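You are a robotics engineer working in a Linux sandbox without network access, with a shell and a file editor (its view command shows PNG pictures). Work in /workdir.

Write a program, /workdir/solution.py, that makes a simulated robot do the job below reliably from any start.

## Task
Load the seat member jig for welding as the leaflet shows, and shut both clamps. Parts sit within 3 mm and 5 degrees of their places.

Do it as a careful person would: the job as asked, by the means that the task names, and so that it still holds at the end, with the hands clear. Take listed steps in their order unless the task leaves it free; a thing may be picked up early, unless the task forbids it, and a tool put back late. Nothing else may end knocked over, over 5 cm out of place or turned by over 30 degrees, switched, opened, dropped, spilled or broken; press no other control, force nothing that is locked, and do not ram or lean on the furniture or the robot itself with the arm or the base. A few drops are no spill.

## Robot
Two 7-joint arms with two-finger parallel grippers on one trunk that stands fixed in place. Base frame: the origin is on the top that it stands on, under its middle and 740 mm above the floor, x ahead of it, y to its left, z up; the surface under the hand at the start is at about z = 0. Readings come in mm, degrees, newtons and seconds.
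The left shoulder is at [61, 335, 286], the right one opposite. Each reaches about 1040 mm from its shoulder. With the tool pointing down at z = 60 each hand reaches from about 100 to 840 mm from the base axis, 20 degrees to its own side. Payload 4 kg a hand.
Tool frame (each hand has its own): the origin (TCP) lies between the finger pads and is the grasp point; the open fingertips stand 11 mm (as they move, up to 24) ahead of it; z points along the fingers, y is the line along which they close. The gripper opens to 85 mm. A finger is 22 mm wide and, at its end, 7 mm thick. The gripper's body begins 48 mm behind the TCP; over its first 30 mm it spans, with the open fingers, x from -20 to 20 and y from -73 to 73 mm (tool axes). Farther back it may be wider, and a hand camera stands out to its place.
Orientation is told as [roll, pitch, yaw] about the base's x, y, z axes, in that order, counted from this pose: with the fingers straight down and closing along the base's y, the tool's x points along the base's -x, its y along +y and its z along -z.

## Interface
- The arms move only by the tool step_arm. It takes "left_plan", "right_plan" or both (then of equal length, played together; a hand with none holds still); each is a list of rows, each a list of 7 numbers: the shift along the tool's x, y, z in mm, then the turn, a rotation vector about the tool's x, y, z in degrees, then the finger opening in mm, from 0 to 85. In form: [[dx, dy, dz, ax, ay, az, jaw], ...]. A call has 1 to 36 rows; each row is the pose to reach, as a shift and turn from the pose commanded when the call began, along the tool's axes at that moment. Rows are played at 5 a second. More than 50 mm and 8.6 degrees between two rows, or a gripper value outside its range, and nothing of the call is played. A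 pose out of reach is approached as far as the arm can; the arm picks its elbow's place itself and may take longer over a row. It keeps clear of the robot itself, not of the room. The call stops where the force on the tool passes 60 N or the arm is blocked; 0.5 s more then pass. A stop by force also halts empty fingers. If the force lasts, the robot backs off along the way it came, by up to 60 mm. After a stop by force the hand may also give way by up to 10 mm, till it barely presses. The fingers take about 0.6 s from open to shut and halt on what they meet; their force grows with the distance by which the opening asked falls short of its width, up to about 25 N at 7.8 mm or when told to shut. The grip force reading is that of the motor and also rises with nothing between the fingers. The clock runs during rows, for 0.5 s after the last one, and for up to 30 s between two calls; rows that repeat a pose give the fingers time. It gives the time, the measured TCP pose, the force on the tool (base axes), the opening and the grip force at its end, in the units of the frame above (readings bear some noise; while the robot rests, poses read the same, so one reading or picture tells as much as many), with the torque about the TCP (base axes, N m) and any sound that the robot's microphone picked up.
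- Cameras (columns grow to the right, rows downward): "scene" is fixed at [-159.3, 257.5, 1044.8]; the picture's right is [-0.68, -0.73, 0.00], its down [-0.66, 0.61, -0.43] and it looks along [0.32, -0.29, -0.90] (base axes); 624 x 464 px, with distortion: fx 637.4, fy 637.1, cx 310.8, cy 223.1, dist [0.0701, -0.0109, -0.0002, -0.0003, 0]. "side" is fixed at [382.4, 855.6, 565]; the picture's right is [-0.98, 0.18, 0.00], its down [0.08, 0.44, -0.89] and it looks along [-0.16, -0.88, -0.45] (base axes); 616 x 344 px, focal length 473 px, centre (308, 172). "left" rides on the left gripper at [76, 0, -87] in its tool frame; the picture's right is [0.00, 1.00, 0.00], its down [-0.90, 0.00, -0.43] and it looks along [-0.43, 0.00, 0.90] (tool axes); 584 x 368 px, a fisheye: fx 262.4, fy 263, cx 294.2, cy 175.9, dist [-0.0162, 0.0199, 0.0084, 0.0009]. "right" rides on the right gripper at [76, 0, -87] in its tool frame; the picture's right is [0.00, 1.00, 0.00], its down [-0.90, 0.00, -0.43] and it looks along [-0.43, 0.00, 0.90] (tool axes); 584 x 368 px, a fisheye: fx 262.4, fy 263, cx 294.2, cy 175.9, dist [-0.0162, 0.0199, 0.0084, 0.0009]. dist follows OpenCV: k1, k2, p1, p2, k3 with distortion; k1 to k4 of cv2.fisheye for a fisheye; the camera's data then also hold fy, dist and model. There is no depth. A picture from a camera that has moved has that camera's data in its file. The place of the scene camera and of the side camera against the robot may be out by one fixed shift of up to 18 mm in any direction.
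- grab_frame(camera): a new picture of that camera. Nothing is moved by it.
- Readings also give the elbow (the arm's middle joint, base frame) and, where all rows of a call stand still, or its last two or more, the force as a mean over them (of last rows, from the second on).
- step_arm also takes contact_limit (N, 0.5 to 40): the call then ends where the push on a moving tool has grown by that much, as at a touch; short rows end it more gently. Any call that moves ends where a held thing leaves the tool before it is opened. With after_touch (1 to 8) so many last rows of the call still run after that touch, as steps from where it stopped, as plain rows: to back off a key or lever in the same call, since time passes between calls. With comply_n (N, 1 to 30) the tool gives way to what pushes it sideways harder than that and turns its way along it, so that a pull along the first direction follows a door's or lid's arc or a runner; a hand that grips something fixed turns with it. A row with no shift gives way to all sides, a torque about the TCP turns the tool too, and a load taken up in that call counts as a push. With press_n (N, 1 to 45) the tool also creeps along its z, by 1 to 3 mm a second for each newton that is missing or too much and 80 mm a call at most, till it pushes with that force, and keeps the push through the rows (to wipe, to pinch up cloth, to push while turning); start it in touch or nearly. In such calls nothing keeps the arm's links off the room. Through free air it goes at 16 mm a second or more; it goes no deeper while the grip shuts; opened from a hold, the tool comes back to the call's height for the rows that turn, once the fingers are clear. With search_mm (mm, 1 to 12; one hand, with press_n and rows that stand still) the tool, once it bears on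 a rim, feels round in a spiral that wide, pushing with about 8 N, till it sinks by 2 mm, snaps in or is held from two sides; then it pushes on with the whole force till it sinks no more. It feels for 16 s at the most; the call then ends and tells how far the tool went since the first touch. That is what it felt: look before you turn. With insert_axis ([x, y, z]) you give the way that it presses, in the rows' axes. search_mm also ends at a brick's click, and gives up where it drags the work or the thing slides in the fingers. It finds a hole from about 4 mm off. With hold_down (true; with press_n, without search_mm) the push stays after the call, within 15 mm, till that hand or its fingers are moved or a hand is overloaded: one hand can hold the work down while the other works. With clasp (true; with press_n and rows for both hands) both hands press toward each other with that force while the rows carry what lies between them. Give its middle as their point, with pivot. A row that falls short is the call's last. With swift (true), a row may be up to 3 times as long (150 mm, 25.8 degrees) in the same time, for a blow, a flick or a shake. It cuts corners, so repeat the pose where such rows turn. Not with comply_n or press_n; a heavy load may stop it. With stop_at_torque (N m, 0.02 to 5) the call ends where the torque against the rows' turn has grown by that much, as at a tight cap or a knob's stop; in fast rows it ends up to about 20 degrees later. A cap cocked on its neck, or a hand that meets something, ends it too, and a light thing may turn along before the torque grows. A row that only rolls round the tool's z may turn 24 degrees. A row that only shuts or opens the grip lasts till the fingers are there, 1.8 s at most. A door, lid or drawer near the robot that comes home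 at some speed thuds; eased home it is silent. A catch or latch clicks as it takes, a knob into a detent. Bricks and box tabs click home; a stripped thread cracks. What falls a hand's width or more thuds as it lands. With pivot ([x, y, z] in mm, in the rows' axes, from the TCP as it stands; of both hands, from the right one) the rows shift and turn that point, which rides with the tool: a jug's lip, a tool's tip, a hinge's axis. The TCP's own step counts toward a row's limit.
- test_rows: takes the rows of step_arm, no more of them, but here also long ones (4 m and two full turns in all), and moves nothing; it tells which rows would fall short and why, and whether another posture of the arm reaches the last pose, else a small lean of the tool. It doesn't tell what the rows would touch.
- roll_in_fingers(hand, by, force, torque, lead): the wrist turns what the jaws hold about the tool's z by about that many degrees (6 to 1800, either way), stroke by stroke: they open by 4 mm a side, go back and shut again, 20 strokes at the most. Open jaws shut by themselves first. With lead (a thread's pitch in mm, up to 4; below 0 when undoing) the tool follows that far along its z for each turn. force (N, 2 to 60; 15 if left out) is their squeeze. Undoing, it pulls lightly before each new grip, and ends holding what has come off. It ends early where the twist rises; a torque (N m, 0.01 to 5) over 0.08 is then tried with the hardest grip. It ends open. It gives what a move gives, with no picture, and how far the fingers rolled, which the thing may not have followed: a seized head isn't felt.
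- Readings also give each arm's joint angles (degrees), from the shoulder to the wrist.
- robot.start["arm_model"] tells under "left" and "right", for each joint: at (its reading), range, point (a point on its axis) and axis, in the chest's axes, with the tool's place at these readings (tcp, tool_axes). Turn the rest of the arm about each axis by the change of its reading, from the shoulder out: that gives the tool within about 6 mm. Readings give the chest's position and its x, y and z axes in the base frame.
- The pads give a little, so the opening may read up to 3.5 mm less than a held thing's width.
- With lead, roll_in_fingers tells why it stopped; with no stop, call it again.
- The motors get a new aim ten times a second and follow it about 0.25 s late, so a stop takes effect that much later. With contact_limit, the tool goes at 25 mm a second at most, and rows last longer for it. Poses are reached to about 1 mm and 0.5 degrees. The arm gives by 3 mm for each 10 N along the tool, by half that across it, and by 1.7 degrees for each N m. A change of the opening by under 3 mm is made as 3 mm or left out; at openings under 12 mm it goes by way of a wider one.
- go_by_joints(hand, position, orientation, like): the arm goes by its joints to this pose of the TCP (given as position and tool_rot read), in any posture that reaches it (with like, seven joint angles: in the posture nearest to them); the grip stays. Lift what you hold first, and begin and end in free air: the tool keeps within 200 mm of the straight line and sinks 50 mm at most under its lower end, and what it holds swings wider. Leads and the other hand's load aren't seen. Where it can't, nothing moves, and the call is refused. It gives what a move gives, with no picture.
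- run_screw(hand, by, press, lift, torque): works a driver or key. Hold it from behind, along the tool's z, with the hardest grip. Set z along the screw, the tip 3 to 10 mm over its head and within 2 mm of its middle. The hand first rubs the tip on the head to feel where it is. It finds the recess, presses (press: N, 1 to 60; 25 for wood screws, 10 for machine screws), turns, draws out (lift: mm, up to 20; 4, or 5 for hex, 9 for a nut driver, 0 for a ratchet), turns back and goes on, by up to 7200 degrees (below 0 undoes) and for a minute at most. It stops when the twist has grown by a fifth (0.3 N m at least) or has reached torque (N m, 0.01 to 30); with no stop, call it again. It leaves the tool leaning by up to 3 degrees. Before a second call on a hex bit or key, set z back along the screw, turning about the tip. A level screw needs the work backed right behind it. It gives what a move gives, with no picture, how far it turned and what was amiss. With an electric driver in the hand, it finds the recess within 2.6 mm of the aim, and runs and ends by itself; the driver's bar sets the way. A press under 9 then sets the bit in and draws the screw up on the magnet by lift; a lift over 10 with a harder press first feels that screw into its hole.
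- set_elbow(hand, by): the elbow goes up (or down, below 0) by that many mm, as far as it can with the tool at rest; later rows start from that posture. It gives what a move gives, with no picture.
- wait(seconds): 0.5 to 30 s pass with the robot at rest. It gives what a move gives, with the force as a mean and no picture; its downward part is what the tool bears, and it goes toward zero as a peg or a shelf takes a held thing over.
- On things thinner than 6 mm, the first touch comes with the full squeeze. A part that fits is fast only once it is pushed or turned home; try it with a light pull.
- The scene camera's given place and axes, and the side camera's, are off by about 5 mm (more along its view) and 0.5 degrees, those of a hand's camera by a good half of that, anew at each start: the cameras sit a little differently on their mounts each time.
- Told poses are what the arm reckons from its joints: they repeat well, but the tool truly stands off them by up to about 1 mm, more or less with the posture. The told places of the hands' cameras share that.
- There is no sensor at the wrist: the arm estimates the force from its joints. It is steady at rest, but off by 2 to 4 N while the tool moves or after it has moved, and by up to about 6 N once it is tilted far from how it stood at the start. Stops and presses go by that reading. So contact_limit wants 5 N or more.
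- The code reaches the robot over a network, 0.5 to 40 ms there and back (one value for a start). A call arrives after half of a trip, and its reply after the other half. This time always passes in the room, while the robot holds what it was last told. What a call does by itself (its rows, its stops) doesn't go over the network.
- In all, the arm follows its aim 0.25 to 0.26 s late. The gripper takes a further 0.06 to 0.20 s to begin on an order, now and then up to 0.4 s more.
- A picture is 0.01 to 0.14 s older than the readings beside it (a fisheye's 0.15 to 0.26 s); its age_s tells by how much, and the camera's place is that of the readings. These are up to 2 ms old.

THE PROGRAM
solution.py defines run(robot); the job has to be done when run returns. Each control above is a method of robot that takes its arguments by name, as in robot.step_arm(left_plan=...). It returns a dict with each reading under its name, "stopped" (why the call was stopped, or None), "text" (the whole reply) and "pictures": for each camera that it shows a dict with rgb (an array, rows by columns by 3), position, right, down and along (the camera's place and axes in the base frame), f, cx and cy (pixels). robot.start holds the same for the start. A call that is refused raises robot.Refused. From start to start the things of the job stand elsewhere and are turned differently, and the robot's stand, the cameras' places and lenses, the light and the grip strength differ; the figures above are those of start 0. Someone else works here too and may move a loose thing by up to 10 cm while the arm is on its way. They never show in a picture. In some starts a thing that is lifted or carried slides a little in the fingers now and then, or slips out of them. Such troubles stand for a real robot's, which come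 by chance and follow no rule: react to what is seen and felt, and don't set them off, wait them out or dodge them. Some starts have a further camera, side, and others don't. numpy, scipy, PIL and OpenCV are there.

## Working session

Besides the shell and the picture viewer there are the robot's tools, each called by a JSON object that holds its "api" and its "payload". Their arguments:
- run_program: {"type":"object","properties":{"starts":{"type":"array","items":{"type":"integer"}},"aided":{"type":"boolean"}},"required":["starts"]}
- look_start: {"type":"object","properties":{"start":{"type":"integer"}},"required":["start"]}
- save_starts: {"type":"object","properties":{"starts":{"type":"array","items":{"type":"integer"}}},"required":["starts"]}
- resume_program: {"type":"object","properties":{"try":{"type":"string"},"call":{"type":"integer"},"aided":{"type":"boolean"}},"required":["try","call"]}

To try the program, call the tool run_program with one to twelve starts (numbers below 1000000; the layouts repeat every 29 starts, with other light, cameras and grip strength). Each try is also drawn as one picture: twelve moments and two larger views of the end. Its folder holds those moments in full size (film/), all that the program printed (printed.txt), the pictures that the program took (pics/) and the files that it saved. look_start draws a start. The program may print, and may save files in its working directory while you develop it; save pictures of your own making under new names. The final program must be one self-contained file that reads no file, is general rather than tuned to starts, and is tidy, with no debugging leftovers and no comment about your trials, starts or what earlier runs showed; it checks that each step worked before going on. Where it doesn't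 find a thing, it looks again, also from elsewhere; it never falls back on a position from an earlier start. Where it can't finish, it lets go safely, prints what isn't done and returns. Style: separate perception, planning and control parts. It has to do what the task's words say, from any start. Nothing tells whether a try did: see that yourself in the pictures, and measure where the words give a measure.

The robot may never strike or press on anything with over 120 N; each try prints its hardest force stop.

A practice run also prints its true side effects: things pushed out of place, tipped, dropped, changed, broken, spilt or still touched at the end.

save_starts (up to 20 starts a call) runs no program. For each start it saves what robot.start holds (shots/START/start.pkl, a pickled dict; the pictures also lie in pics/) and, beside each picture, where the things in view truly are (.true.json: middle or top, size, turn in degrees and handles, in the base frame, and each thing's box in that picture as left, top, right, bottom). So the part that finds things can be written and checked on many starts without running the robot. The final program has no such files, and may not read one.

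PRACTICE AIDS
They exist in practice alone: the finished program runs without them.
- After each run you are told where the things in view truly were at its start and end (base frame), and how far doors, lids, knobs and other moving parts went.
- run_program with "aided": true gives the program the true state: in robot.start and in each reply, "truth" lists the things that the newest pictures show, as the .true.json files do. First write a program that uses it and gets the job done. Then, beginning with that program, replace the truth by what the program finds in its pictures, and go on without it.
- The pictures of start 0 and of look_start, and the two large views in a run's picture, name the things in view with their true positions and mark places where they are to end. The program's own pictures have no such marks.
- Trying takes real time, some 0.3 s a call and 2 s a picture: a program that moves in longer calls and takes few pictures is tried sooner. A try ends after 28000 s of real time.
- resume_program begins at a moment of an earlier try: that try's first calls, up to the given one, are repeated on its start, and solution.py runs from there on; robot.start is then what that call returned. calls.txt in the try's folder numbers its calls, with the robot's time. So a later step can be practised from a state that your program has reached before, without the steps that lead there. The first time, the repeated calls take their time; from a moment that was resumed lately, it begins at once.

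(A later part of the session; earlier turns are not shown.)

```bash
cd /workdir; cat dev/b2_parts.py dev/b2b_fallen.py dev/b3_room.py dev/b4_scene.py
```

```text
class Plan:
    """A level patch of cells, on which views and shapes are laid out as seen from an eye."""

    def __init__(self, centre, half, step, z):
        self.step, self.z, self.size = step, z, 2 * int(half / step) + 1
        self.corner = np.asarray(centre[:2]) - step * (self.size // 2)
        self.cells = level_grid(self.corner, (self.size, self.size), step, z)

    def locate(self, points, eye):
        """Column and row of the cells that the eye sees in line with these points."""
        sight = points - eye
        return (eye[:2] + sight[..., :2] * (self.z - eye[2]) / np.minimum(sight[..., 2:], -10) - self.corner) / self.step

    def shadow(self, shape, frame, eye):
        """1 on the cells that the eye sees in line with the shape."""
        mask = np.zeros((self.size, self.size), np.uint8)
        spots = np.int32(8 * self.locate(transform(frame, shape.corners), eye))
        for corners in np.split(spots, shape.starts):
            cv2.fillConvexPoly(mask, cv2.convexHull(corners), 1, shift=3)
        return mask

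    def evidence(self, view, known):
        """1 where the view shows a thing, -1 where it shows bare table; and where it can tell."""
        pixels = view.project(self.cells)
        told = sample(view.usable, pixels)
        for shape, frame in known:
            told *= 1 - cv2.dilate(self.shadow(shape, frame, view.eye), np.ones((3, 3)))
        return (1 - 2 * sample(view.bare, pixels)) * told, told


def match_silhouettes(plan, layers, kind, lie, count):
    """The best few rough poses of a part with its middle on the plan. layers pairs each eye with its evidence."""
    centre = plan.cells[plan.size // 2, plan.size // 2]
    posed = lambda point, yaw: kind.resting(lie, *point[:2], yaw, plan.z - kind.height(lie))
    radius = kind.shape.radius
    stamp = Plan(centre, 1.15 * radius + 4 * plan.step, plan.step, plan.z)
    yaws = np.linspace(0, kind.period if lie == UPRIGHT else 360, int(kind.period * radius / plan.step / 90) + 4,
                       endpoint=False)
    scores = np.zeros((len(yaws), plan.size, plan.size), np.float32)
    for score, frame in zip(scores, (posed(centre, yaw) for yaw in yaws)):
        for eye, evidence in layers:
            body = stamp.shadow(kind.shape, frame, eye)
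            inner, outer = body - cv2.erode(body, np.ones((5, 5))), cv2.dilate(body, np.ones((5, 5))) - body
            kernel = 0.2 * body / body.sum() + 0.3 * inner / inner.sum() - 0.5 * outer / max(outer.sum(), 1)
            score += cv2.filter2D(evidence, -1, kernel.astype(np.float32), borderType=cv2.BORDER_CONSTANT)
    width = max(3, int(radius / plan.step / 2))
    peaks = np.argwhere((scores == ndimage.maximum_filter(scores, (len(yaws) // 8 + 2, width, width), mode="wrap"))
                        & (scores > 0.25 * len(layers)))
    peaks = peaks[np.argsort(-scores[tuple(peaks.T)])[:count]]
    return [(scores[k, row, column] / len(layers), posed(plan.cells[row, column], yaws[k])) for k, row, column in peaks]


def best_views(views, point, known, count):
    """The views that show a place most sharply and from above."""
    def merit(view):
        clear = is_unhidden(view.eye, point[None], known)[0]
        around = point + np.array([direction(angle) for angle in range(0, 360, 45)]) * 25
        return clear * view.sees(around).mean() ** 2 * unit(view.eye - point)[2] ** 2 / view.pixel_size(point)
    merits = np.array([merit(view) for view in views])
    return [views[k] for k in np.argsort(-merits)[:count] if merits[k] > 0.3 * merits.max()]


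def has_its_colour(views, kind, frame):
    """Whether the thing at this pose is golden or grey, as its kind should be."""
    points = transform(frame, 0.7 * (kind.shape.points - kind.shape.middle) + kind.shape.middle)
    colours = np.vstack([sample(view.rgb, view.project(points))[view.sees(points)] for view in views])
    if not len(colours):
        return False
    red, green, blue = np.log(colours + 20).T
    golden = np.mean((red - blue > 0.35) & (green - blue > 0.25))
    coloured = np.mean(abs(red - blue) > 0.45)
    return golden > 0.3 if kind.golden else coloured < 0.4


SURE = 0.5


@dataclass(eq=False)
class Sighting:
    """A part that was seen, and how well it fitted the pictures."""
    kind: Kind
    frame: np.ndarray
    score: float

    @property
    def middle(self):
        return transform(self.frame, self.kind.shape.middle)


def inspect_place(views, kind, lie, centre, spread, known):
    """The best fit of a part that lies within spread of a place; None if there is none."""
    height = kind.height(lie)
    views = best_views(views, np.r_[centre[:2], height], known, 4)
    if not views:
        return None
    plan = Plan(centre, spread + 1.2 * kind.shape.radius, 0.7 + kind.shape.radius / 45, height)
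    layers = [(view.eye, plan.evidence(view, known)[0]) for view in views]
    sightings = []
    for match, rough in match_silhouettes(plan, layers, kind, lie, 1 + 3 * kind.period // 360):
        frame = fit_shape(views, kind.shape, rough, (5, 3, 2, 2), hiders=known)
        if has_its_colour(views, kind, frame):
            support = edge_support(views, kind.shape, frame, known)
            sightings.append(Sighting(kind, frame, 0.35 * match + 0.65 * support))
    return max(sightings, key=lambda sighting: sighting.score, default=None)


def find_parts(views, kind, lies, centre, spread, known, wanted=1):
    """Up to so many parts of a kind that the views show on the table within spread of a place."""
    plan = Plan(centre, spread + kind.shape.radius, 2 + kind.shape.radius / 40, 5.0)
    total, weight = np.zeros((2, plan.size, plan.size), np.float32)
    for view in views:
        evidence, told = plan.evidence(view, known)
        sight = view.eye - plan.cells
        trust = np.float32((sight[..., 2] / np.linalg.norm(sight, axis=2)) ** 4 * view.lens["f"] / sight[..., 2])
        total += trust * evidence
        weight += trust * told
    overhead = [(np.r_[centre[:2], 1e5], total / (weight + 0.02))]
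    places, sightings = [], []
    roughs = [found for lie in lies for found in match_silhouettes(plan, overhead, kind, lie, 60)]
    for _, rough in sorted(roughs, key=lambda found: -found[0]):
        place = transform(rough, kind.shape.middle)
        taken = places + [sighting.middle for sighting in sightings]
        if np.linalg.norm((place - centre)[:2]) > spread or any(np.linalg.norm(place - other) < 20 for other in taken):
            continue
        places.append(place)
        fits = filter(None, (inspect_place(views, kind, lie, place, 20, known) for lie in lies))
        best = max(fits, key=lambda sighting: sighting.score, default=None)
        if best and best.score > SURE and all(np.linalg.norm(best.middle - other.middle) > 15 for other in sightings):
            sightings.append(best)
        if len(sightings) == wanted or len(places) == wanted + 5:
            break
    return sightings


def share_shown(view, kind, frame, known):
    """The share of a part's outline in this view that other things don't hide."""
    seen, in_picture = (len(find_edges(view, kind.shape, frame, 2, hiders).points) for hiders in (known, ()))
    return seen / max(in_picture, 1)


# How far a part may shift and turn from where it is expected.
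AS_SEEN = np.array([1.0, 1.0, 0.3, 1e-3, 1e-3, 3.0])
GRIPPED = np.array([1.0, 0.4, 0.3, 1e-3, 1e-3, 0.7])
IN_FINGERS = np.array([0.5, 0.4, 4.0, 0.7, 2.0, 0.7])
ON_PINS = np.array([0.5, 0.5, 0.3, 0.5, 0.5, 5.0])
ON_PIVOT = np.array([0.3, 0.3, 0.3, 1e-3, 10.0, 1e-3])


def confirm_part(view, part, known):
    """The part's pose from close by; None if the view shows that it is no longer where it was seen."""
    if share_shown(view, part.kind, part.frame, known) < 0.6:
        return part.frame
    frame = fit_shape([view], part.kind.shape, part.frame, (8, 5, 3, 2), AS_SEEN, hiders=known)
    distance, angle = separation(part.frame, frame)
    in_place = distance < 6 and angle < 10 and edge_support([view], part.kind.shape, frame, known) > 0.35
    return frame if in_place else None


def fit_in_fingers(view, kind, frame, guesses, doubt, known):
    """The best fit of a part between the fingers from guesses of how it has moved; and its support."""
    closing = view.tool[:3, 1]
    axes = pose(transform(view.tool, (0, 0, 17)), (np.degrees(np.arcsin(closing[2])), 0, heading(closing) - 90))
    fits = []
    for guess in guesses:
        moved = axes @ twist(guess) @ inverse(axes) @ frame
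        fitted = fit_shape([view], kind.shape, moved, (6, 4, 3, 2), doubt, axes, known)
        fits.append((edge_support([view], kind.shape, fitted, known) - 0.07 * np.count_nonzero(guess), fitted))
    return max(fits, key=lambda fit: fit[0])[::-1]


def fit_gripped(view, kind, frame, known, is_square):
    """The pose of a part that the fingers have just shut on; None if it isn't near where it is expected."""
    if share_shown(view, kind, frame, known) < 0.6:
        return frame
    turns = (0,) if is_square else (-45, -36, -27, -18, -9, 9, 18, 27, 36, 45)
    guesses = [(push, 0, 0, 0, 0, turn) for push in range(-25, 26, 5) for turn in turns]
    frame, support = fit_in_fingers(view, kind, frame, guesses, GRIPPED, known)
    return frame if support > 0.35 else None


def fit_held(view, kind, held, known):
    """A held part's pose in the tool's frame, where it may have slid down or tipped; a heavy one may tip far."""
    def best_of(pushes, tips):
        guesses = [(push, 0, -drop, 0, tip, 0) for push, drop, tip in itertools.product(pushes, (0, 4, 8, -4), tips)]
        return fit_in_fingers(view, kind, view.tool @ held, guesses, IN_FINGERS, known)

    frame, support = best_of((0,), range(-16, 17, 8))
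    if support < 0.62 and kind is not NUT:
        frame, support = best_of((0, -3, 3, -6, 6), range(-42, 43, 7))
    return inverse(view.tool) @ frame if support > 0.38 else held


def is_on_pins(frame, goal):
    """Whether a part is so far down on its pins that it settles at its goal when it is let go."""
    step = twist_of(inverse(goal) @ frame)
    return np.linalg.norm(step[:2]) < 3 and abs(step[2]) < 7 and np.linalg.norm(step[3:]) < 4.5


def fit_seated(views, kind, goal, known):
    """How well the views bear out a part on the pins of this goal, and its pose; a nut may have turned there."""
    turns = range(-40, 41, 10) if kind is NUT else (0,)
    fits = [fit_shape(views, kind.shape, goal @ pose(rpy=(0, 0, turn)), (4, 3, 2, 2), ON_PINS, hiders=known)
            for turn in turns]
    return max(((edge_support(views, kind.shape, frame, known), frame) for frame in fits), key=lambda fit: fit[0])


def lever_angle(views, mount, known):
    """How far a clamp's lever stands open."""
    fits = []
    for angle in range(0, 100, 8):
        frame = fit_shape(views, LEVER, mount @ pose(rpy=(0, angle, 0)), (6, 4, 2), ON_PIVOT, mount, known)
        fits.append((edge_support(views, LEVER, frame, known), twist_of(inverse(mount) @ frame)[4]))
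    return max(fits)[1]


def is_gone(views, part):
    """Whether the views show bare table where a part lay."""
    points = transform(part.frame, 0.8 * (part.kind.shape.points - part.kind.shape.middle) + part.kind.shape.middle)
    bare = np.concatenate([sample(view.bare, view.project(points))[view.sees(points)] for view in views])
    return len(bare) > len(points) / 2 and bare.mean() > 0.7


def strange_edges(view, known, blur):
    """Maps of the edges that no known thing accounts for, one for each of 16 ways they may run.

    A crowd of edges, as in print, counts for little.
    """
    smooth = cv2.GaussianBlur(view.tones, (0, 0), 0.7)
    sharp = smooth - cv2.GaussianBlur(view.tones, (0, 0), 2.5)
    slopes = np.sum((cv2.Sobel(sharp, cv2.CV_32F, 1, 0) + 1j * cv2.Sobel(sharp, cv2.CV_32F, 0, 1)) ** 2, 2)
    chosen = cv2.Canny(np.uint8(np.clip(smooth, 0, 255)), 12, 20, L2gradient=True)
    for shape, frame in known:
        points = transform(frame, shape.points)
        pieces = points[:, None] + [[-2.0], [2.0]] * (shape.tangents @ frame[:3, :3].T)[:, None]
        pixels = view.project(pieces[is_unhidden(view.eye, points, known)])
        cv2.polylines(chosen, list(np.int32(np.round(pixels))), False, 0)
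    strength = (chosen > 0) * cv2.erode(view.usable, np.ones((5, 5))) * np.clip((np.sqrt(abs(slopes)) - 8) / 16, 0, 1)
    field = ndimage.gaussian_filter(strength * slopes / (abs(slopes) + 1e-9), blur) * 2.5 * blur
    field /= np.maximum(abs(field), 1)
    maps = [np.float32(np.maximum(-(field * np.exp(-2j * np.pi * k / 16)).real, 0)) for k in range(16)]
    return [layer - cv2.GaussianBlur(layer, (0, 0), 4 * blur) for layer in maps]


def even_directions(count):
    """So many directions, spread evenly over the sphere from top to bottom."""
    z, turn = np.linspace(1, -1, count), np.pi * (3 - np.sqrt(5)) * np.arange(count)
    return np.c_[np.sqrt(1 - z * z) * np.cos(turn), np.sqrt(1 - z * z) * np.sin(turn), z]


def edge_volumes(views, cells, step, directions, known):
    """For each direction and cell, how well the views bear out a strange edge that runs there that way."""
    total, count = np.zeros((len(directions), *cells.shape[:3]), np.float32), np.zeros(cells.shape[:3], np.float32)
    for view in views:
        pixels, blur = view.project(cells), 0.75 * step / view.pixel_size(cells.mean((0, 1, 2)))
        found = np.stack([sample(layer, pixels) for layer in strange_edges(view, known, blur)])
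        rates = np.complex64([(view.project(cells + axis) - pixels) @ (1, 1j) for axis in np.eye(3)])
        for volume, along in zip(total, np.float32(directions)):
            way = np.round(np.angle(np.tensordot(along, rates, 1)) * len(found) / np.pi).astype(int) % len(found)
            volume += np.take_along_axis(found, way[None], 0)[0]
        count += sample(view.usable, pixels)
    total /= np.maximum(count, len(views) / 2)
    return total


def gaps_to(known, points):
    """How far each point is from the table and from the known things; below 0 inside them."""
    return np.min([points[:, 2]] + [shape.distance(transform(inverse(frame), points)) for shape, frame in known], 0)


def all_turns(kind):
    """Turns of a part that cover all the ways in which it can look different, about 12 degrees apart."""
    for up, yaw in itertools.product(even_directions(260), range(0, 360, 12)):
        if heading(up) % 360 < kind.period and (kind is not NUT or up[2] > -0.1):
            yield pose(rpy=(0, -np.degrees(np.arccos(up[2])), yaw)) @ pose(rpy=(0, 0, -heading(up)))


FALLEN_HEIGHT = 75.0
ANY_WAY = np.full(6, 20.0)
LEVEL = np.array([20.0, 20.0, 20.0, 1e-3, 1e-3, 20.0])


def fallen_guesses(views, kind, centre, spread, known):
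    """Rough poses of a part that may lie in any way, the best first, by trying all turns at all places."""
    shape, step = kind.shape, min(kind.shape.radius / 7, 6.0)
    border, size = int(shape.radius / step) + 2, (int(FALLEN_HEIGHT / step) + 1, *[2 * int(spread / step) + 1] * 2)
    corner = np.r_[centre[:2] - spread, 0.0]
    cells = corner + step * (np.moveaxis(np.indices(np.add(size, 2 * border))[::-1], 0, -1) - border)
    directions = even_directions(140)[:70]
    volumes = edge_volumes(views, cells, step, directions, known)
    volumes[:, gaps_to(known, cells.reshape(-1, 3)).reshape(cells.shape[:3]) < -0.8 * step] = -1
    toward_eyes, guesses = unit(np.mean([view.eye for view in views], 0) - centre), []
    for turn in all_turns(kind):
        chosen = shape.outline(shape.middle + 0.7 * CLOSE_BY * toward_eyes @ turn[:3, :3])
        chosen = chosen[np.linspace(0, len(chosen) - 1, 48).astype(int)]
        offsets = np.round(transform(turn, shape.points[chosen] - shape.middle) / step).astype(int) + border
        scores = np.zeros(size, np.float32)
        for (x, y, z), k in zip(offsets, abs(transform(turn, shape.tangents[chosen]) @ directions.T).argmax(1)):
            scores += volumes[k, z:z + size[0], y:y + size[1], x:x + size[2]]
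        for _ in range(2):
            best = np.array(np.unravel_index(scores.argmax(), size))
            guesses.append((scores.max(), pose(corner + step * best[::-1]) @ turn @ pose(-shape.middle)))
            scores[tuple(slice(max(0, k - 4), k + 5) for k in best)] = -np.inf
    return [frame for _, frame in sorted(guesses, key=lambda guess: -guess[0])]


def levelled(kind, frame):
    """The pose turned into the nearest of the part's ways of resting; None if none is near."""
    ups = np.array([twin[2, :3] for lie in kind.lies for twin in kind.twins(pose(rpy=lie))]) @ frame[:3, :3].T
    up, middle = ups[ups[:, 2].argmax()], pose(transform(frame, kind.shape.middle))
    if up[2] < np.cos(np.radians(15)):
        return None
    turn = unit(np.cross(up, UP)) * np.degrees(np.arccos(min(up[2], 1.0)))
    return middle @ twist(np.r_[0, 0, 0, turn]) @ inverse(middle) @ frame


def fallen_score(views, kind, frame, known):
    """How well the views bear out a part at this pose; 0 where it couldn't rest there."""
    if abs(gaps_to(known, transform(frame, kind.shape.points)).min()) > 2.5 or not has_its_colour(views, kind, frame):
        return 0.0
    shown = np.mean([share_shown(view, kind, frame, known) for view in views])
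    return min(1, shown + 0.25) * edge_support(views, kind.shape, frame, known)


def fit_fallen(views, kind, rough, known):
    """A part that may lie in any way, fitted from a rough pose; level, unless it clearly leans."""
    frame = fit_shape(views, kind.shape, rough, (6, 4, 3, 2, 2), ANY_WAY, hiders=known)
    fits = [Sighting(kind, frame, fallen_score(views, kind, frame, known) - 0.07)]
    level = levelled(kind, frame)
    if level is not None:
        level = fit_shape(views, kind.shape, level, (4, 3, 2), LEVEL, hiders=known)
        fits.append(Sighting(kind, level, fallen_score(views, kind, level, known)))
    return max(fits, key=lambda fit: fit.score)


def find_fallen(views, kind, centre, spread, known):
    """Up to three places near this one where a part seems to have fallen, also on the jig; the likeliest first."""
    is_near = lambda first, second: np.linalg.norm(first - second) < 0.5 * kind.shape.radius
    tried, fits, sightings = [], [], []
    for rough in fallen_guesses(views, kind, centre, spread, known):
        place = transform(rough, kind.shape.middle)
        if len(tried) < 80 and sum(is_near(place, other) for other in tried) < 12:
            tried.append(place)
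            fits.append(fit_fallen(views, kind, rough, known))
    for fit in sorted(fits, key=lambda fit: -fit.score):
        if fit.score > 0.45 and not any(is_near(fit.middle, other.middle) for other in sightings):
            sightings.append(fit)
    return sightings[:3]


class Room:
    """How high things may stand over each cell of the table, carved out of the pictures.

    Where a camera sees bare table, the whole ray is free. What no ray has freed counts
    as taken, up to the height above which nothing on the table reaches.
    """
    STEP, CEILING = 5.0, 280.0
    CORNER, SIZE = np.array([-250.0, -850.0]), (260, 350)

    def __init__(self):
        self.cells = level_grid(self.CORNER, self.SIZE, self.STEP)
        self.heights = np.full(self.cells.shape[:2], self.CEILING)
        self._field = None

    def carve(self, view):
        free = cv2.erode(((view.bare > 0.85) * view.usable).astype(np.float32), np.ones((2, 2)))
        for z in np.arange(0, min(self.CEILING, view.eye[2] - 40), 10.0):
            taken = self.heights > z
            seen = sample(free, view.project(self.cells[taken] + z * UP)) > 0.9
            self.heights[taken] = np.where(seen, z, self.heights[taken])
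        self._field = None

    def hand_over(self, shape, frame, margin):
        """Free the cells under a thing that is known by its shape from now on."""
        outline = (transform(frame, shape.corners)[:, :2] - self.CORNER) / self.STEP
        covered = np.zeros(self.heights.shape, np.uint8)
        cv2.fillConvexPoly(covered, cv2.convexHull(np.round(outline).astype(np.int32)), 1)
        self.heights[ndimage.distance_transform_edt(covered == 0) * self.STEP <= margin] = 0
        self._field = None

    def distance(self, points):
        """From each point to the nearest thing that is known only by its height."""
        if self._field is None:
            heights = ndimage.grey_opening(self.heights, size=3)
            levels = np.arange(0, self.CEILING + 60, self.STEP)
            free = levels[:, None, None] >= heights
            self._field = (ndimage.distance_transform_edt(free) * self.STEP - self.STEP / 2).astype(np.float32)
        index = np.c_[points[:, 2], points[:, 1] - self.CORNER[1], points[:, 0] - self.CORNER[0]] / self.STEP
        return ndimage.map_coordinates(self._field, index.T, order=1, mode="nearest")


TABLE_SPREAD = 500.0


class Scene:
    """What is known of the work place: the jig, its clamps, the parts and the room."""

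    def __init__(self):
        self.room = Room()
        self.jig = None
        self.clamps = dict.fromkeys(CLAMP_SIDES, CLAMP_OPEN)
        self.loose, self.seated = [], {}
        self.jig_views = []

    def mount(self, clamp):
        return self.jig @ clamp_mount(CLAMP_SIDES[clamp])

    def lever(self, clamp):
        return self.mount(clamp) @ pose(rpy=(0, self.clamps[clamp], 0))

    def on_jig(self, without=None):
        """The levers and the seated parts, as pairs of shape and pose."""
        return ([(LEVER, self.lever(clamp)) for clamp in self.clamps if clamp != without]
                + [(part.kind.shape, part.frame) for seat, part in self.seated.items() if without not in (seat, part)])

    def known(self, without=None):
        """All things that are known by their shapes, apart from one sighting, seat or clamp."""
        things = [(TRUNK, np.eye(4))]
        if self.jig is not None:
            things += [(JIG, self.jig)] + self.on_jig(without)
        return things + [(part.kind.shape, part.frame) for part in self.loose if part is not without]

    def space(self, without=None):
        return Space(self.room, self.known(without))

    def find_jig(self, view):
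        """Measure the jig in a hand's view from above; tells whether it was found."""
        self.jig = spot_jig([view])
        if self.jig is None:
            return False
        self.jig_views = []
        self.refine_jig([view], (8, 6, 4, 3, 2, 2))
        if edge_support([view], JIG, self.jig, self.on_jig()) < 0.55:
            self.jig = None
            view.mounts.clear()
            return False
        for shape, frame in [(JIG, self.jig), (Shape(TRUNK_FOOT), np.eye(4))] + self.on_jig():
            self.room.hand_over(shape, frame, 15)
        return True

    def refine_jig(self, views, reaches=(5, 4, 3, 2, 2)):
        """Fit the jig, and the cameras' mounts with it, to these views and to the earlier ones."""
        self.jig_views += views
        cameras = tuple({view.camera: None for view in self.jig_views})
        self.jig = fit_shape(self.jig_views, JIG, self.jig, reaches, hiders=self.on_jig(), calibrate=cameras)

    def add_loose(self, parts):
        for part in parts:
            self.loose.append(part)
            self.room.hand_over(part.kind.shape, part.frame, 15)

    def next_parts(self, kind):
        """The loose parts of a kind; only those that have fallen on the jig if there are any, as they are in the way."""
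        parts = [part for part in self.loose if part.kind is kind]
        return [part for part in parts if part.middle[2] > REST_TOP] or parts

    def neighbours(self, parts):
        """The other loose parts that lie close enough to these to be in a hand's way."""
        gap = lambda first, second: first.kind.shape.distance(transform(inverse(first.frame), second.middle[None]), 200.0)
        return [other for other in self.loose if other not in parts and any(gap(other, part) < 60 for part in parts)]

    def open_seats(self, kind):
        return [seat for seat in SEATS if seat.kind is kind and seat not in self.seated]

    def lacking(self, kind):
        """How many parts of a kind are neither seated nor seen lying about."""
        return len(self.open_seats(kind)) - sum(part.kind is kind for part in self.loose)

    def note_seat(self, seat, views):
        """Tells whether at least half of these views show a part in this seat, and keeps its pose in mind."""
        goal, known = self.jig @ seat.place, self.known(seat)
        fits = sorted((fit_seated([view], seat.kind, goal, known) for view in views), key=lambda fit: fit[0])
        support, frame = fits[len(fits) // 2] if fits else (0.0, goal)
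        is_seated = support > 0.57 and separation(goal, frame)[0] < 3 and (seat.kind is NUT or is_on_pins(frame, goal))
        if is_seated:
            self.seated[seat] = Sighting(seat.kind, frame, support)
        return is_seated

    @property
    def table_middle(self):
        return transform(self.jig, (-40, -80, 0))

    def find_laid_out(self, views):
        """Find the parts that lie upright round the jig."""
        for kind in KINDS:
            self.add_loose(find_parts(views, kind, [UPRIGHT], self.table_middle, TABLE_SPREAD, self.known(),
                                      self.lacking(kind)))

    def on_table(self, views, kind, centre, spread):
        """Forget the parts that are gone, and tell where others of this kind seem to lie on the table."""
        self.loose = [part for part in self.loose if not is_gone(views, part)]
        return find_parts(views, kind, kind.lies, centre, spread, self.known(), self.lacking(kind) + 1)

    def confirm_find(self, find, earlier, closer):
        """Keep a part in mind if views that had no share in finding it bear it out."""
        if closer:
            kind, known = find.kind, self.known()
            fits = find_fallen(earlier + closer, kind, find.middle, 12, known)
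            fits.append(fit_fallen(earlier + closer, kind, find.frame, known))
            best = max(fits, key=lambda fit: fit.score)
            if best.score > 0.45 and edge_support(closer, kind.shape, best.frame, known) > SURE:
                self.add_loose([best])
```

```bash
cd /workdir; cat dev/c1_routes.py dev/c3_clamps.py
```

```text
# =============================================================================
# Planning: reach, clearance, routes, viewpoints and grasps
# =============================================================================
# A stance is a tool's pose as six numbers: its position, how it leans from straight down
# about two level axes, and its yaw. The yaw isn't wrapped, so it also tells how far the
# wrist is wound. A path is an array of stances.

def stance_of(tool, yaw_near):
    turn = Rotation.from_matrix((tool @ FINGERS_DOWN)[:3, :3])
    yaw = 2 * heading(turn.as_quat()[[3, 2]])
    lean = (Rotation.from_rotvec(-yaw * UP, degrees=True) * turn).as_rotvec(degrees=True)
    return np.r_[tool[:3, 3], lean[:2], yaw_near + wrap(yaw - yaw_near)]


def tools_along(path):
    yaws, leans = (Rotation.from_rotvec(path[:, 3:] * axes, degrees=True) for axes in (UP, 1 - UP))
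    tools = np.tile(np.eye(4), (len(path), 1, 1))
    tools[:, :3, :3], tools[:, :3, 3] = (yaws * leans).as_matrix(), path[:, :3]
    return tools @ FINGERS_DOWN


def subdivide(path, mm, degrees):
    """The same path in steps of at most this length and angle."""
    pieces = [path[:1]]
    for a, b in zip(path, path[1:]):
        count = max(np.linalg.norm(b[:3] - a[:3]) / mm, np.linalg.norm(b[3:] - a[3:]) / degrees)
        pieces.append(np.linspace(a, b, int(np.ceil(count)) + 1)[1:])
    return np.vstack(pieces)


LINK_RADIUS = 52.0
HAND_BALLS = np.array([(0, -42, -50, 32), (0, 42, -50, 32), (82, 0, -100, 28), (50, 0, -160, 55), (0, 0, -250, 48)])


class Reach:
    """An arm's proportions, and what it reaches with its elbow up."""

    def __init__(self, start, hand):
        model = start["arm_model"][hand]
        points = np.array(start["chest position"]) + np.array(model["point"]) @ np.array(start["chest axes"])
        self.shoulder = np.r_[points[0, :2], points[1, 2]]
        self.upper_arm = np.linalg.norm(points[3] - points[1])
        self.forearm = np.linalg.norm(points[5] - points[3])
        self.hand_length = np.linalg.norm(np.subtract(model["tcp"], model["point"][5]))
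        self.swing_sense = np.sign(model["axis"][0][2])
        self.roll_sense = np.sign(np.array(model["axis"][6]) @ np.array(model["tool_axes"][2]))
        self.outward = np.sign(self.shoulder[1])

    def stance(self, tool, wrist_angle=0.0):
        """The tool's stance with the wrist's last joint as near as can be to wrist_angle."""
        wrist = tool[:3, 3] - self.hand_length * tool[:3, 2]
        return stance_of(tool, heading(wrist - self.shoulder) + 180 - self.roll_sense * wrist_angle)

    def posture(self, tools):
        """For each tool pose: the elbow, the wrist, how far it is wound, and the degrees to spare."""
        along = tools[:, :3, 2]
        wrist = tools[:, :3, 3] - self.hand_length * along
        span = np.linalg.norm(wrist - self.shoulder, axis=1)
        toward = unit(wrist - self.shoulder)
        sideways = unit(np.cross(UP, toward))
        foot = (span ** 2 + self.upper_arm ** 2 - self.forearm ** 2) / (2 * span)
        rise = np.sqrt(np.maximum(self.upper_arm ** 2 - foot ** 2, 0))
        elbow = self.shoulder + foot[:, None] * toward + rise[:, None] * np.cross(toward, sideways)
        lower = unit(wrist - elbow)
        angle = lambda a, b: np.degrees(np.arccos(np.clip(np.sum(a * b, 1), -1, 1)))
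        bend, flex = angle(unit(elbow - self.shoulder), lower), angle(lower, along)
        hinge = unit(np.cross(lower, along))
        hinge *= np.where(np.sum(hinge * sideways, 1) < 0, -1, 1)[:, None]
        ahead = -tools[:, :3, 0]
        wound = np.degrees(np.arctan2(np.sum(ahead * hinge, 1), -np.sum(ahead * np.cross(along, hinge), 1)))
        off_axis = np.linalg.norm((wrist - self.shoulder)[:, :2], axis=1)
        spare = np.min([143 - bend, bend - 15, 112 - flex, flex - 8, 163 - abs(wound), (off_axis - 180) / 4,
                        self._own_clearance(tools, elbow) / 2], 0)
        return elbow, wrist, wound, np.where(span < self.upper_arm + self.forearm, spare, -90)

    def _own_clearance(self, tools, elbow):
        """How clear the hand stays of its own upper arm and of the column under its shoulder."""
        balls = np.einsum("nij,kj->kni", tools[:, :3], np.insert(HAND_BALLS[:, :3], 3, 1, 1)) - self.shoulder
        gaps = []
        for link in (elbow - self.shoulder, -self.shoulder[2] * UP):
            share = np.clip(np.sum(balls * link, -1) / np.sum(link * link, -1), 0, 1)
            gaps.append(np.linalg.norm(balls - share[..., None] * link, axis=2) - HAND_BALLS[:, 3:])
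        return np.min(gaps, (0, 1)) - LINK_RADIUS

    def spare(self, *tools):
        return self.posture(np.array(tools))[3].min()

    def can_follow(self, path):
        """Whether the whole path is in reach, apart from a beginning that leads into it."""
        _, _, wound, spare = self.posture(tools_along(subdivide(path, 20, 6)))
        first = np.argmax(spare > 0)
        return bool(first < 6 and np.all(spare[first:] > 0) and np.all(abs(np.diff(wound[first:])) < 250))

    def lookout(self, azimuth, radius=450):
        """A pose high above the table, at this angle from straight ahead."""
        return tool_pose(np.r_[self.shoulder[:2], 380] + radius * direction(azimuth), (0, 0, azimuth + 180))

    def usual_joints(self, azimuth):
        """About how the joints stand at a lookout, with the elbow up and the wrist unwound."""
        return [float(self.swing_sense * azimuth), 15.0, 0.0, 80.0, 0.0, 85.0, 0.0]

    def parkings(self):
        """Where the hand can wait, off to its own side, while the other one works."""
        return [self.lookout(azimuth * self.outward, radius) for azimuth, radius in ((70, 330), (60, 420), (35, 400))]


@lru_cache(maxsize=None)
def gripper_points(opening):
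    """Points on the gripper, and the clearance that each should keep."""
    points, margins = [], []
    for solid, margin in gripper_solids(opening):
        spacing = 4.0 if margin <= 1 else 2.2 * margin
        lower, upper = np.split(solid.corners, 2)
        middle = Solid(np.vstack([lower + (upper - lower) * k for k in (0.33, 0.67)]))
        points.append(np.vstack([solid.edge_points(spacing), middle.edge_points(2 * spacing)]))
        margins.append(np.full(len(points[-1]), margin))
    points, unique = np.unique(np.vstack(points).round(1), axis=0, return_index=True)
    return points, np.concatenate(margins)[unique]


@dataclass(frozen=True, eq=False)
class Load:
    """A held part: its kind, the faces by which it is held, its pose in the tool's frame and its width there."""
    kind: Kind
    grip: Grip
    held: np.ndarray
    width: float

    @property
    def margin(self):
        """The room that it needs on its way, in case it tips in the fingers."""
        return 9 + 0.1 * self.kind.shape.radius


class Space:
    """The room and the things known by their shapes, for telling how clear a hand stays."""

    def __init__(self, room, things):
        self.room, self.things = room, things

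    def adding(self, shape, frame):
        return Space(self.room, self.things + [(shape, frame)])

    def distance(self, points, within=25.0):
        result = self.room.distance(points) - 3
        for shape, frame in self.things:
            result = np.minimum(result, shape.distance(transform(inverse(frame), points), within))
        return result

    def hand_clearance(self, tools, opening):
        points, margins = gripper_points(round(opening))
        placed = np.vstack([transform(tool, points) for tool in tools])
        margins = np.tile(margins, len(tools))
        over_table = (placed[:, 2] - margins).min()
        return float((self.distance(placed) - margins).min() if over_table > 0 else over_table - 2)

    def forearm_clearance(self, reach, tools):
        elbow, wrist, _, _ = reach.posture(np.array(tools))
        return float(self.distance(np.linspace(wrist, elbow, 12).reshape(-1, 3), 80.0).min() - LINK_RADIUS)

    def load_clearance(self, tools, load):
        points = transform(load.held, load.kind.shape.points[::3])
        placed = np.vstack([transform(tool, points) for tool in tools])
        return float(min(self.distance(placed).min(), placed[:, 2].min()))

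    def in_sight(self, eye, point):
        """Whether nothing stands between an eye and a point."""
        ray = np.linspace(point + 25 * unit(eye - point), eye, 50)
        return self.distance(ray).min() > 0


TRAVEL_MARGIN = 10.0


def waypoints(reach, start, goal):
    """The stances that a route may pass: its ends, above its ends, and round the arm's shoulder."""
    levels = (100, 150, 210, 330)
    stances = [np.r_[end[:2], z, end[3:]] for end in (start, goal) for z in levels if z > end[2] + 10]
    for radius, azimuth, z in itertools.product((320, 450, 580), range(-100, 101, 25), levels):
        place = np.r_[reach.shoulder[:2], z] + radius * direction(azimuth)
        stances += [np.r_[place, turn] for turn in (start[3:], goal[3:], (0, 0, azimuth + 180))]
    stances = np.array(stances)
    return np.vstack([start, goal, stances[reach.posture(tools_along(stances))[3] > 6]])


def routes(reach, space, start, goal, opening, load=None):
    """Clear ways from one stance to another, the shortest first; a load is carried low.

    Near its ends a way may be as tight as the ends themselves are.
    """
    def clearance(path):
        tools = tools_along(path)
        carried = np.inf if load is None else space.load_clearance(tools, load) - load.margin
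        return min(space.hand_clearance(tools, opening) - TRAVEL_MARGIN, space.forearm_clearance(reach, tools), carried)

    stances = waypoints(reach, start, goal)
    at_ends = [min(0.0, clearance(end[None]) - 0.5) for end in (start, goal)]
    steps = stances[:, None] - stances
    lengths = np.linalg.norm(steps[..., :3], axis=2) + 1.5 * np.linalg.norm(steps[..., 3:], axis=2)
    costs = 60 + lengths * (1 if load is None else 1 + (stances[:, None, 2] + stances[:, 2]) / 300)

    @lru_cache(maxsize=None)
    def is_clear(*legs):
        path = subdivide(stances[list(legs)], 12, 5)
        needed = np.min([np.where(np.linalg.norm(path[:, :3] - end[:3], axis=1) < 70, least, 0.0)
                         for end, least in zip(stances, at_ends)], 0)
        return reach.can_follow(stances[list(legs)]) and all(
            clearance(path[needed == least]) >= least for least in np.unique(needed))

    for _ in range(250):
        totals, before = csgraph.dijkstra(costs, indices=0, return_predecessors=True)
        if np.isinf(totals[1]):
            return
        way = [1]
        while way[0]:
            way.insert(0, before[way[0]])
        blocked = [k for k in way[1:-1] if not is_clear(k)]
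        costs[blocked, :] = costs[:, blocked] = np.inf
        if not blocked:
            legs = list(zip(way, way[1:]))
            barred = next((leg for leg in legs if not is_clear(*leg)), None)
            if barred is None:
                yield stances[way]
            costs[barred or max(legs, key=lambda leg: lengths[leg])] = np.inf


def viewpoints(reach, space, point, distance, now, facing=None, avoid=()):
    """Tool poses from which the hand's camera sees a point from about this far, the handiest first.

    facing asks for a yaw or its opposite; avoid lists eyes that have had their look.
    """
    options = []
    for yaw, tilt, stretch in itertools.product(range(0, 360, 15), (0, -15, 15, -30, 30), (1.0, 1.25, 1.6)):
        tool = tool_pose((0, 0, 0), (0, tilt, yaw))
        tool[:3, 3] = point - tool[:3, :3] @ (45 - 0.15 * stretch * distance, 0, stretch * distance - 87)
        eye = transform(tool, HAND_EYE)
        cost = abs(tilt) / 10 + 6 * (stretch - 1) + abs(reach.stance(tool)[5] - now[5]) / 120
        if facing is not None:
            cost += abs(wrap(2 * (yaw - facing))) / 20
        cost += sum(8 * np.exp(-(np.linalg.norm(eye - other) / 110) ** 2) for other in avoid)
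        options.append((cost, tool, eye))
    spare = reach.posture(np.array([tool for _, tool, _ in options]))[3]
    for cost, tool, eye in sorted(itertools.compress(options, spare > 4), key=lambda option: option[0]):
        if space.hand_clearance([tool], JAW_OPEN) > 8 and (space.in_sight(eye, point) or tool[2, 3] > Room.CEILING):
            yield tool


def calibration_ring(reach, jig, now):
    """Three tool poses over the jig that face different ways, the nearest end first."""
    rings = []
    for along, across in itertools.product(range(-240, 241, 30), (0, -60, -120)):
        point = transform(jig, (along, across, 200))
        yaws = heading(point - reach.shoulder) + np.array([70, 180, 290])
        tools = [tool_pose(point + 20 * direction(yaw), (0, 0, yaw)) for yaw in yaws]
        rings.append((np.hypot(along, across) + 30 * max(0, 8 - reach.spare(*tools)), tools))
    tools = min(rings, key=lambda ring: ring[0])[1]
    return min(tools, tools[::-1], key=lambda order: abs(reach.stance(order[0])[5] - now[5]))


HANDLE_GRIP, HANDLE_GAP = 72.0, 42.0


@dataclass
class Stroke:
    """How a hand swings a clamp's handle: it grips along the pivot's axis, and leans less or more on the way."""
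    mount: np.ndarray
    start: float
    leans: tuple
    turn: int

    def tool(self, angle):
        lean = np.interp(angle, (0, self.start), self.leans[::-1])
        tool = self.mount @ pose(rpy=(0, lean, 0)) @ pose(rpy=(0, 0, self.turn)) @ FINGERS_DOWN
        tool[:3, 3] = transform(self.mount @ pose(rpy=(0, angle, 0)), HANDLE_GRIP * UP) - 11 * tool[:3, 2]
        return tool

    def hover(self, angle):
        return backed_off(self.tool(angle), HOVER)

    def path(self, reach, first, last):
        angles = np.linspace(first, last, int(abs(first - last) / 4) + 2)
        path = np.array([reach.stance(self.tool(angle)) for angle in angles])
        path[:, 5] = np.unwrap(path[:, 5], period=360)
        return path


def strokes(reach, space, mount, start):
    """An arm's ways to swing a handle from this angle till it is shut, as (cost, stroke), best first."""
    options, angles = [], np.linspace(start, 0, 7)
    for first, last, turn in itertools.product(range(-40, 41, 10), range(-40, 41, 10), (0, 180)):
        stroke = Stroke(mount, start, (first, last), turn)
        tools = [stroke.hover(start)] + [stroke.tool(angle) for angle in angles] + [stroke.hover(0)]
        _, _, wound, spare = reach.posture(np.array(tools))
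        if spare.min() > 1 and abs(np.diff(wound)).max() < 90:
            cost = (abs(first - 30) + abs(last) + max(0, last - first)) / 10 + max(0, 14 - spare.min()) / 3
            options.append((cost + abs(wound).max() / 150, stroke, tools))
    for cost, stroke, tools in sorted(options, key=lambda option: option[0]):
        levers = [mount @ pose(rpy=(0, angle, 0)) for angle in (start, *angles, 0)]
        if space.forearm_clearance(reach, tools) > 0 and all(
                space.adding(LEVER, lever).hand_clearance([tool], HANDLE_GAP) > 0 for tool, lever in zip(tools, levers)):
            yield cost, stroke
```

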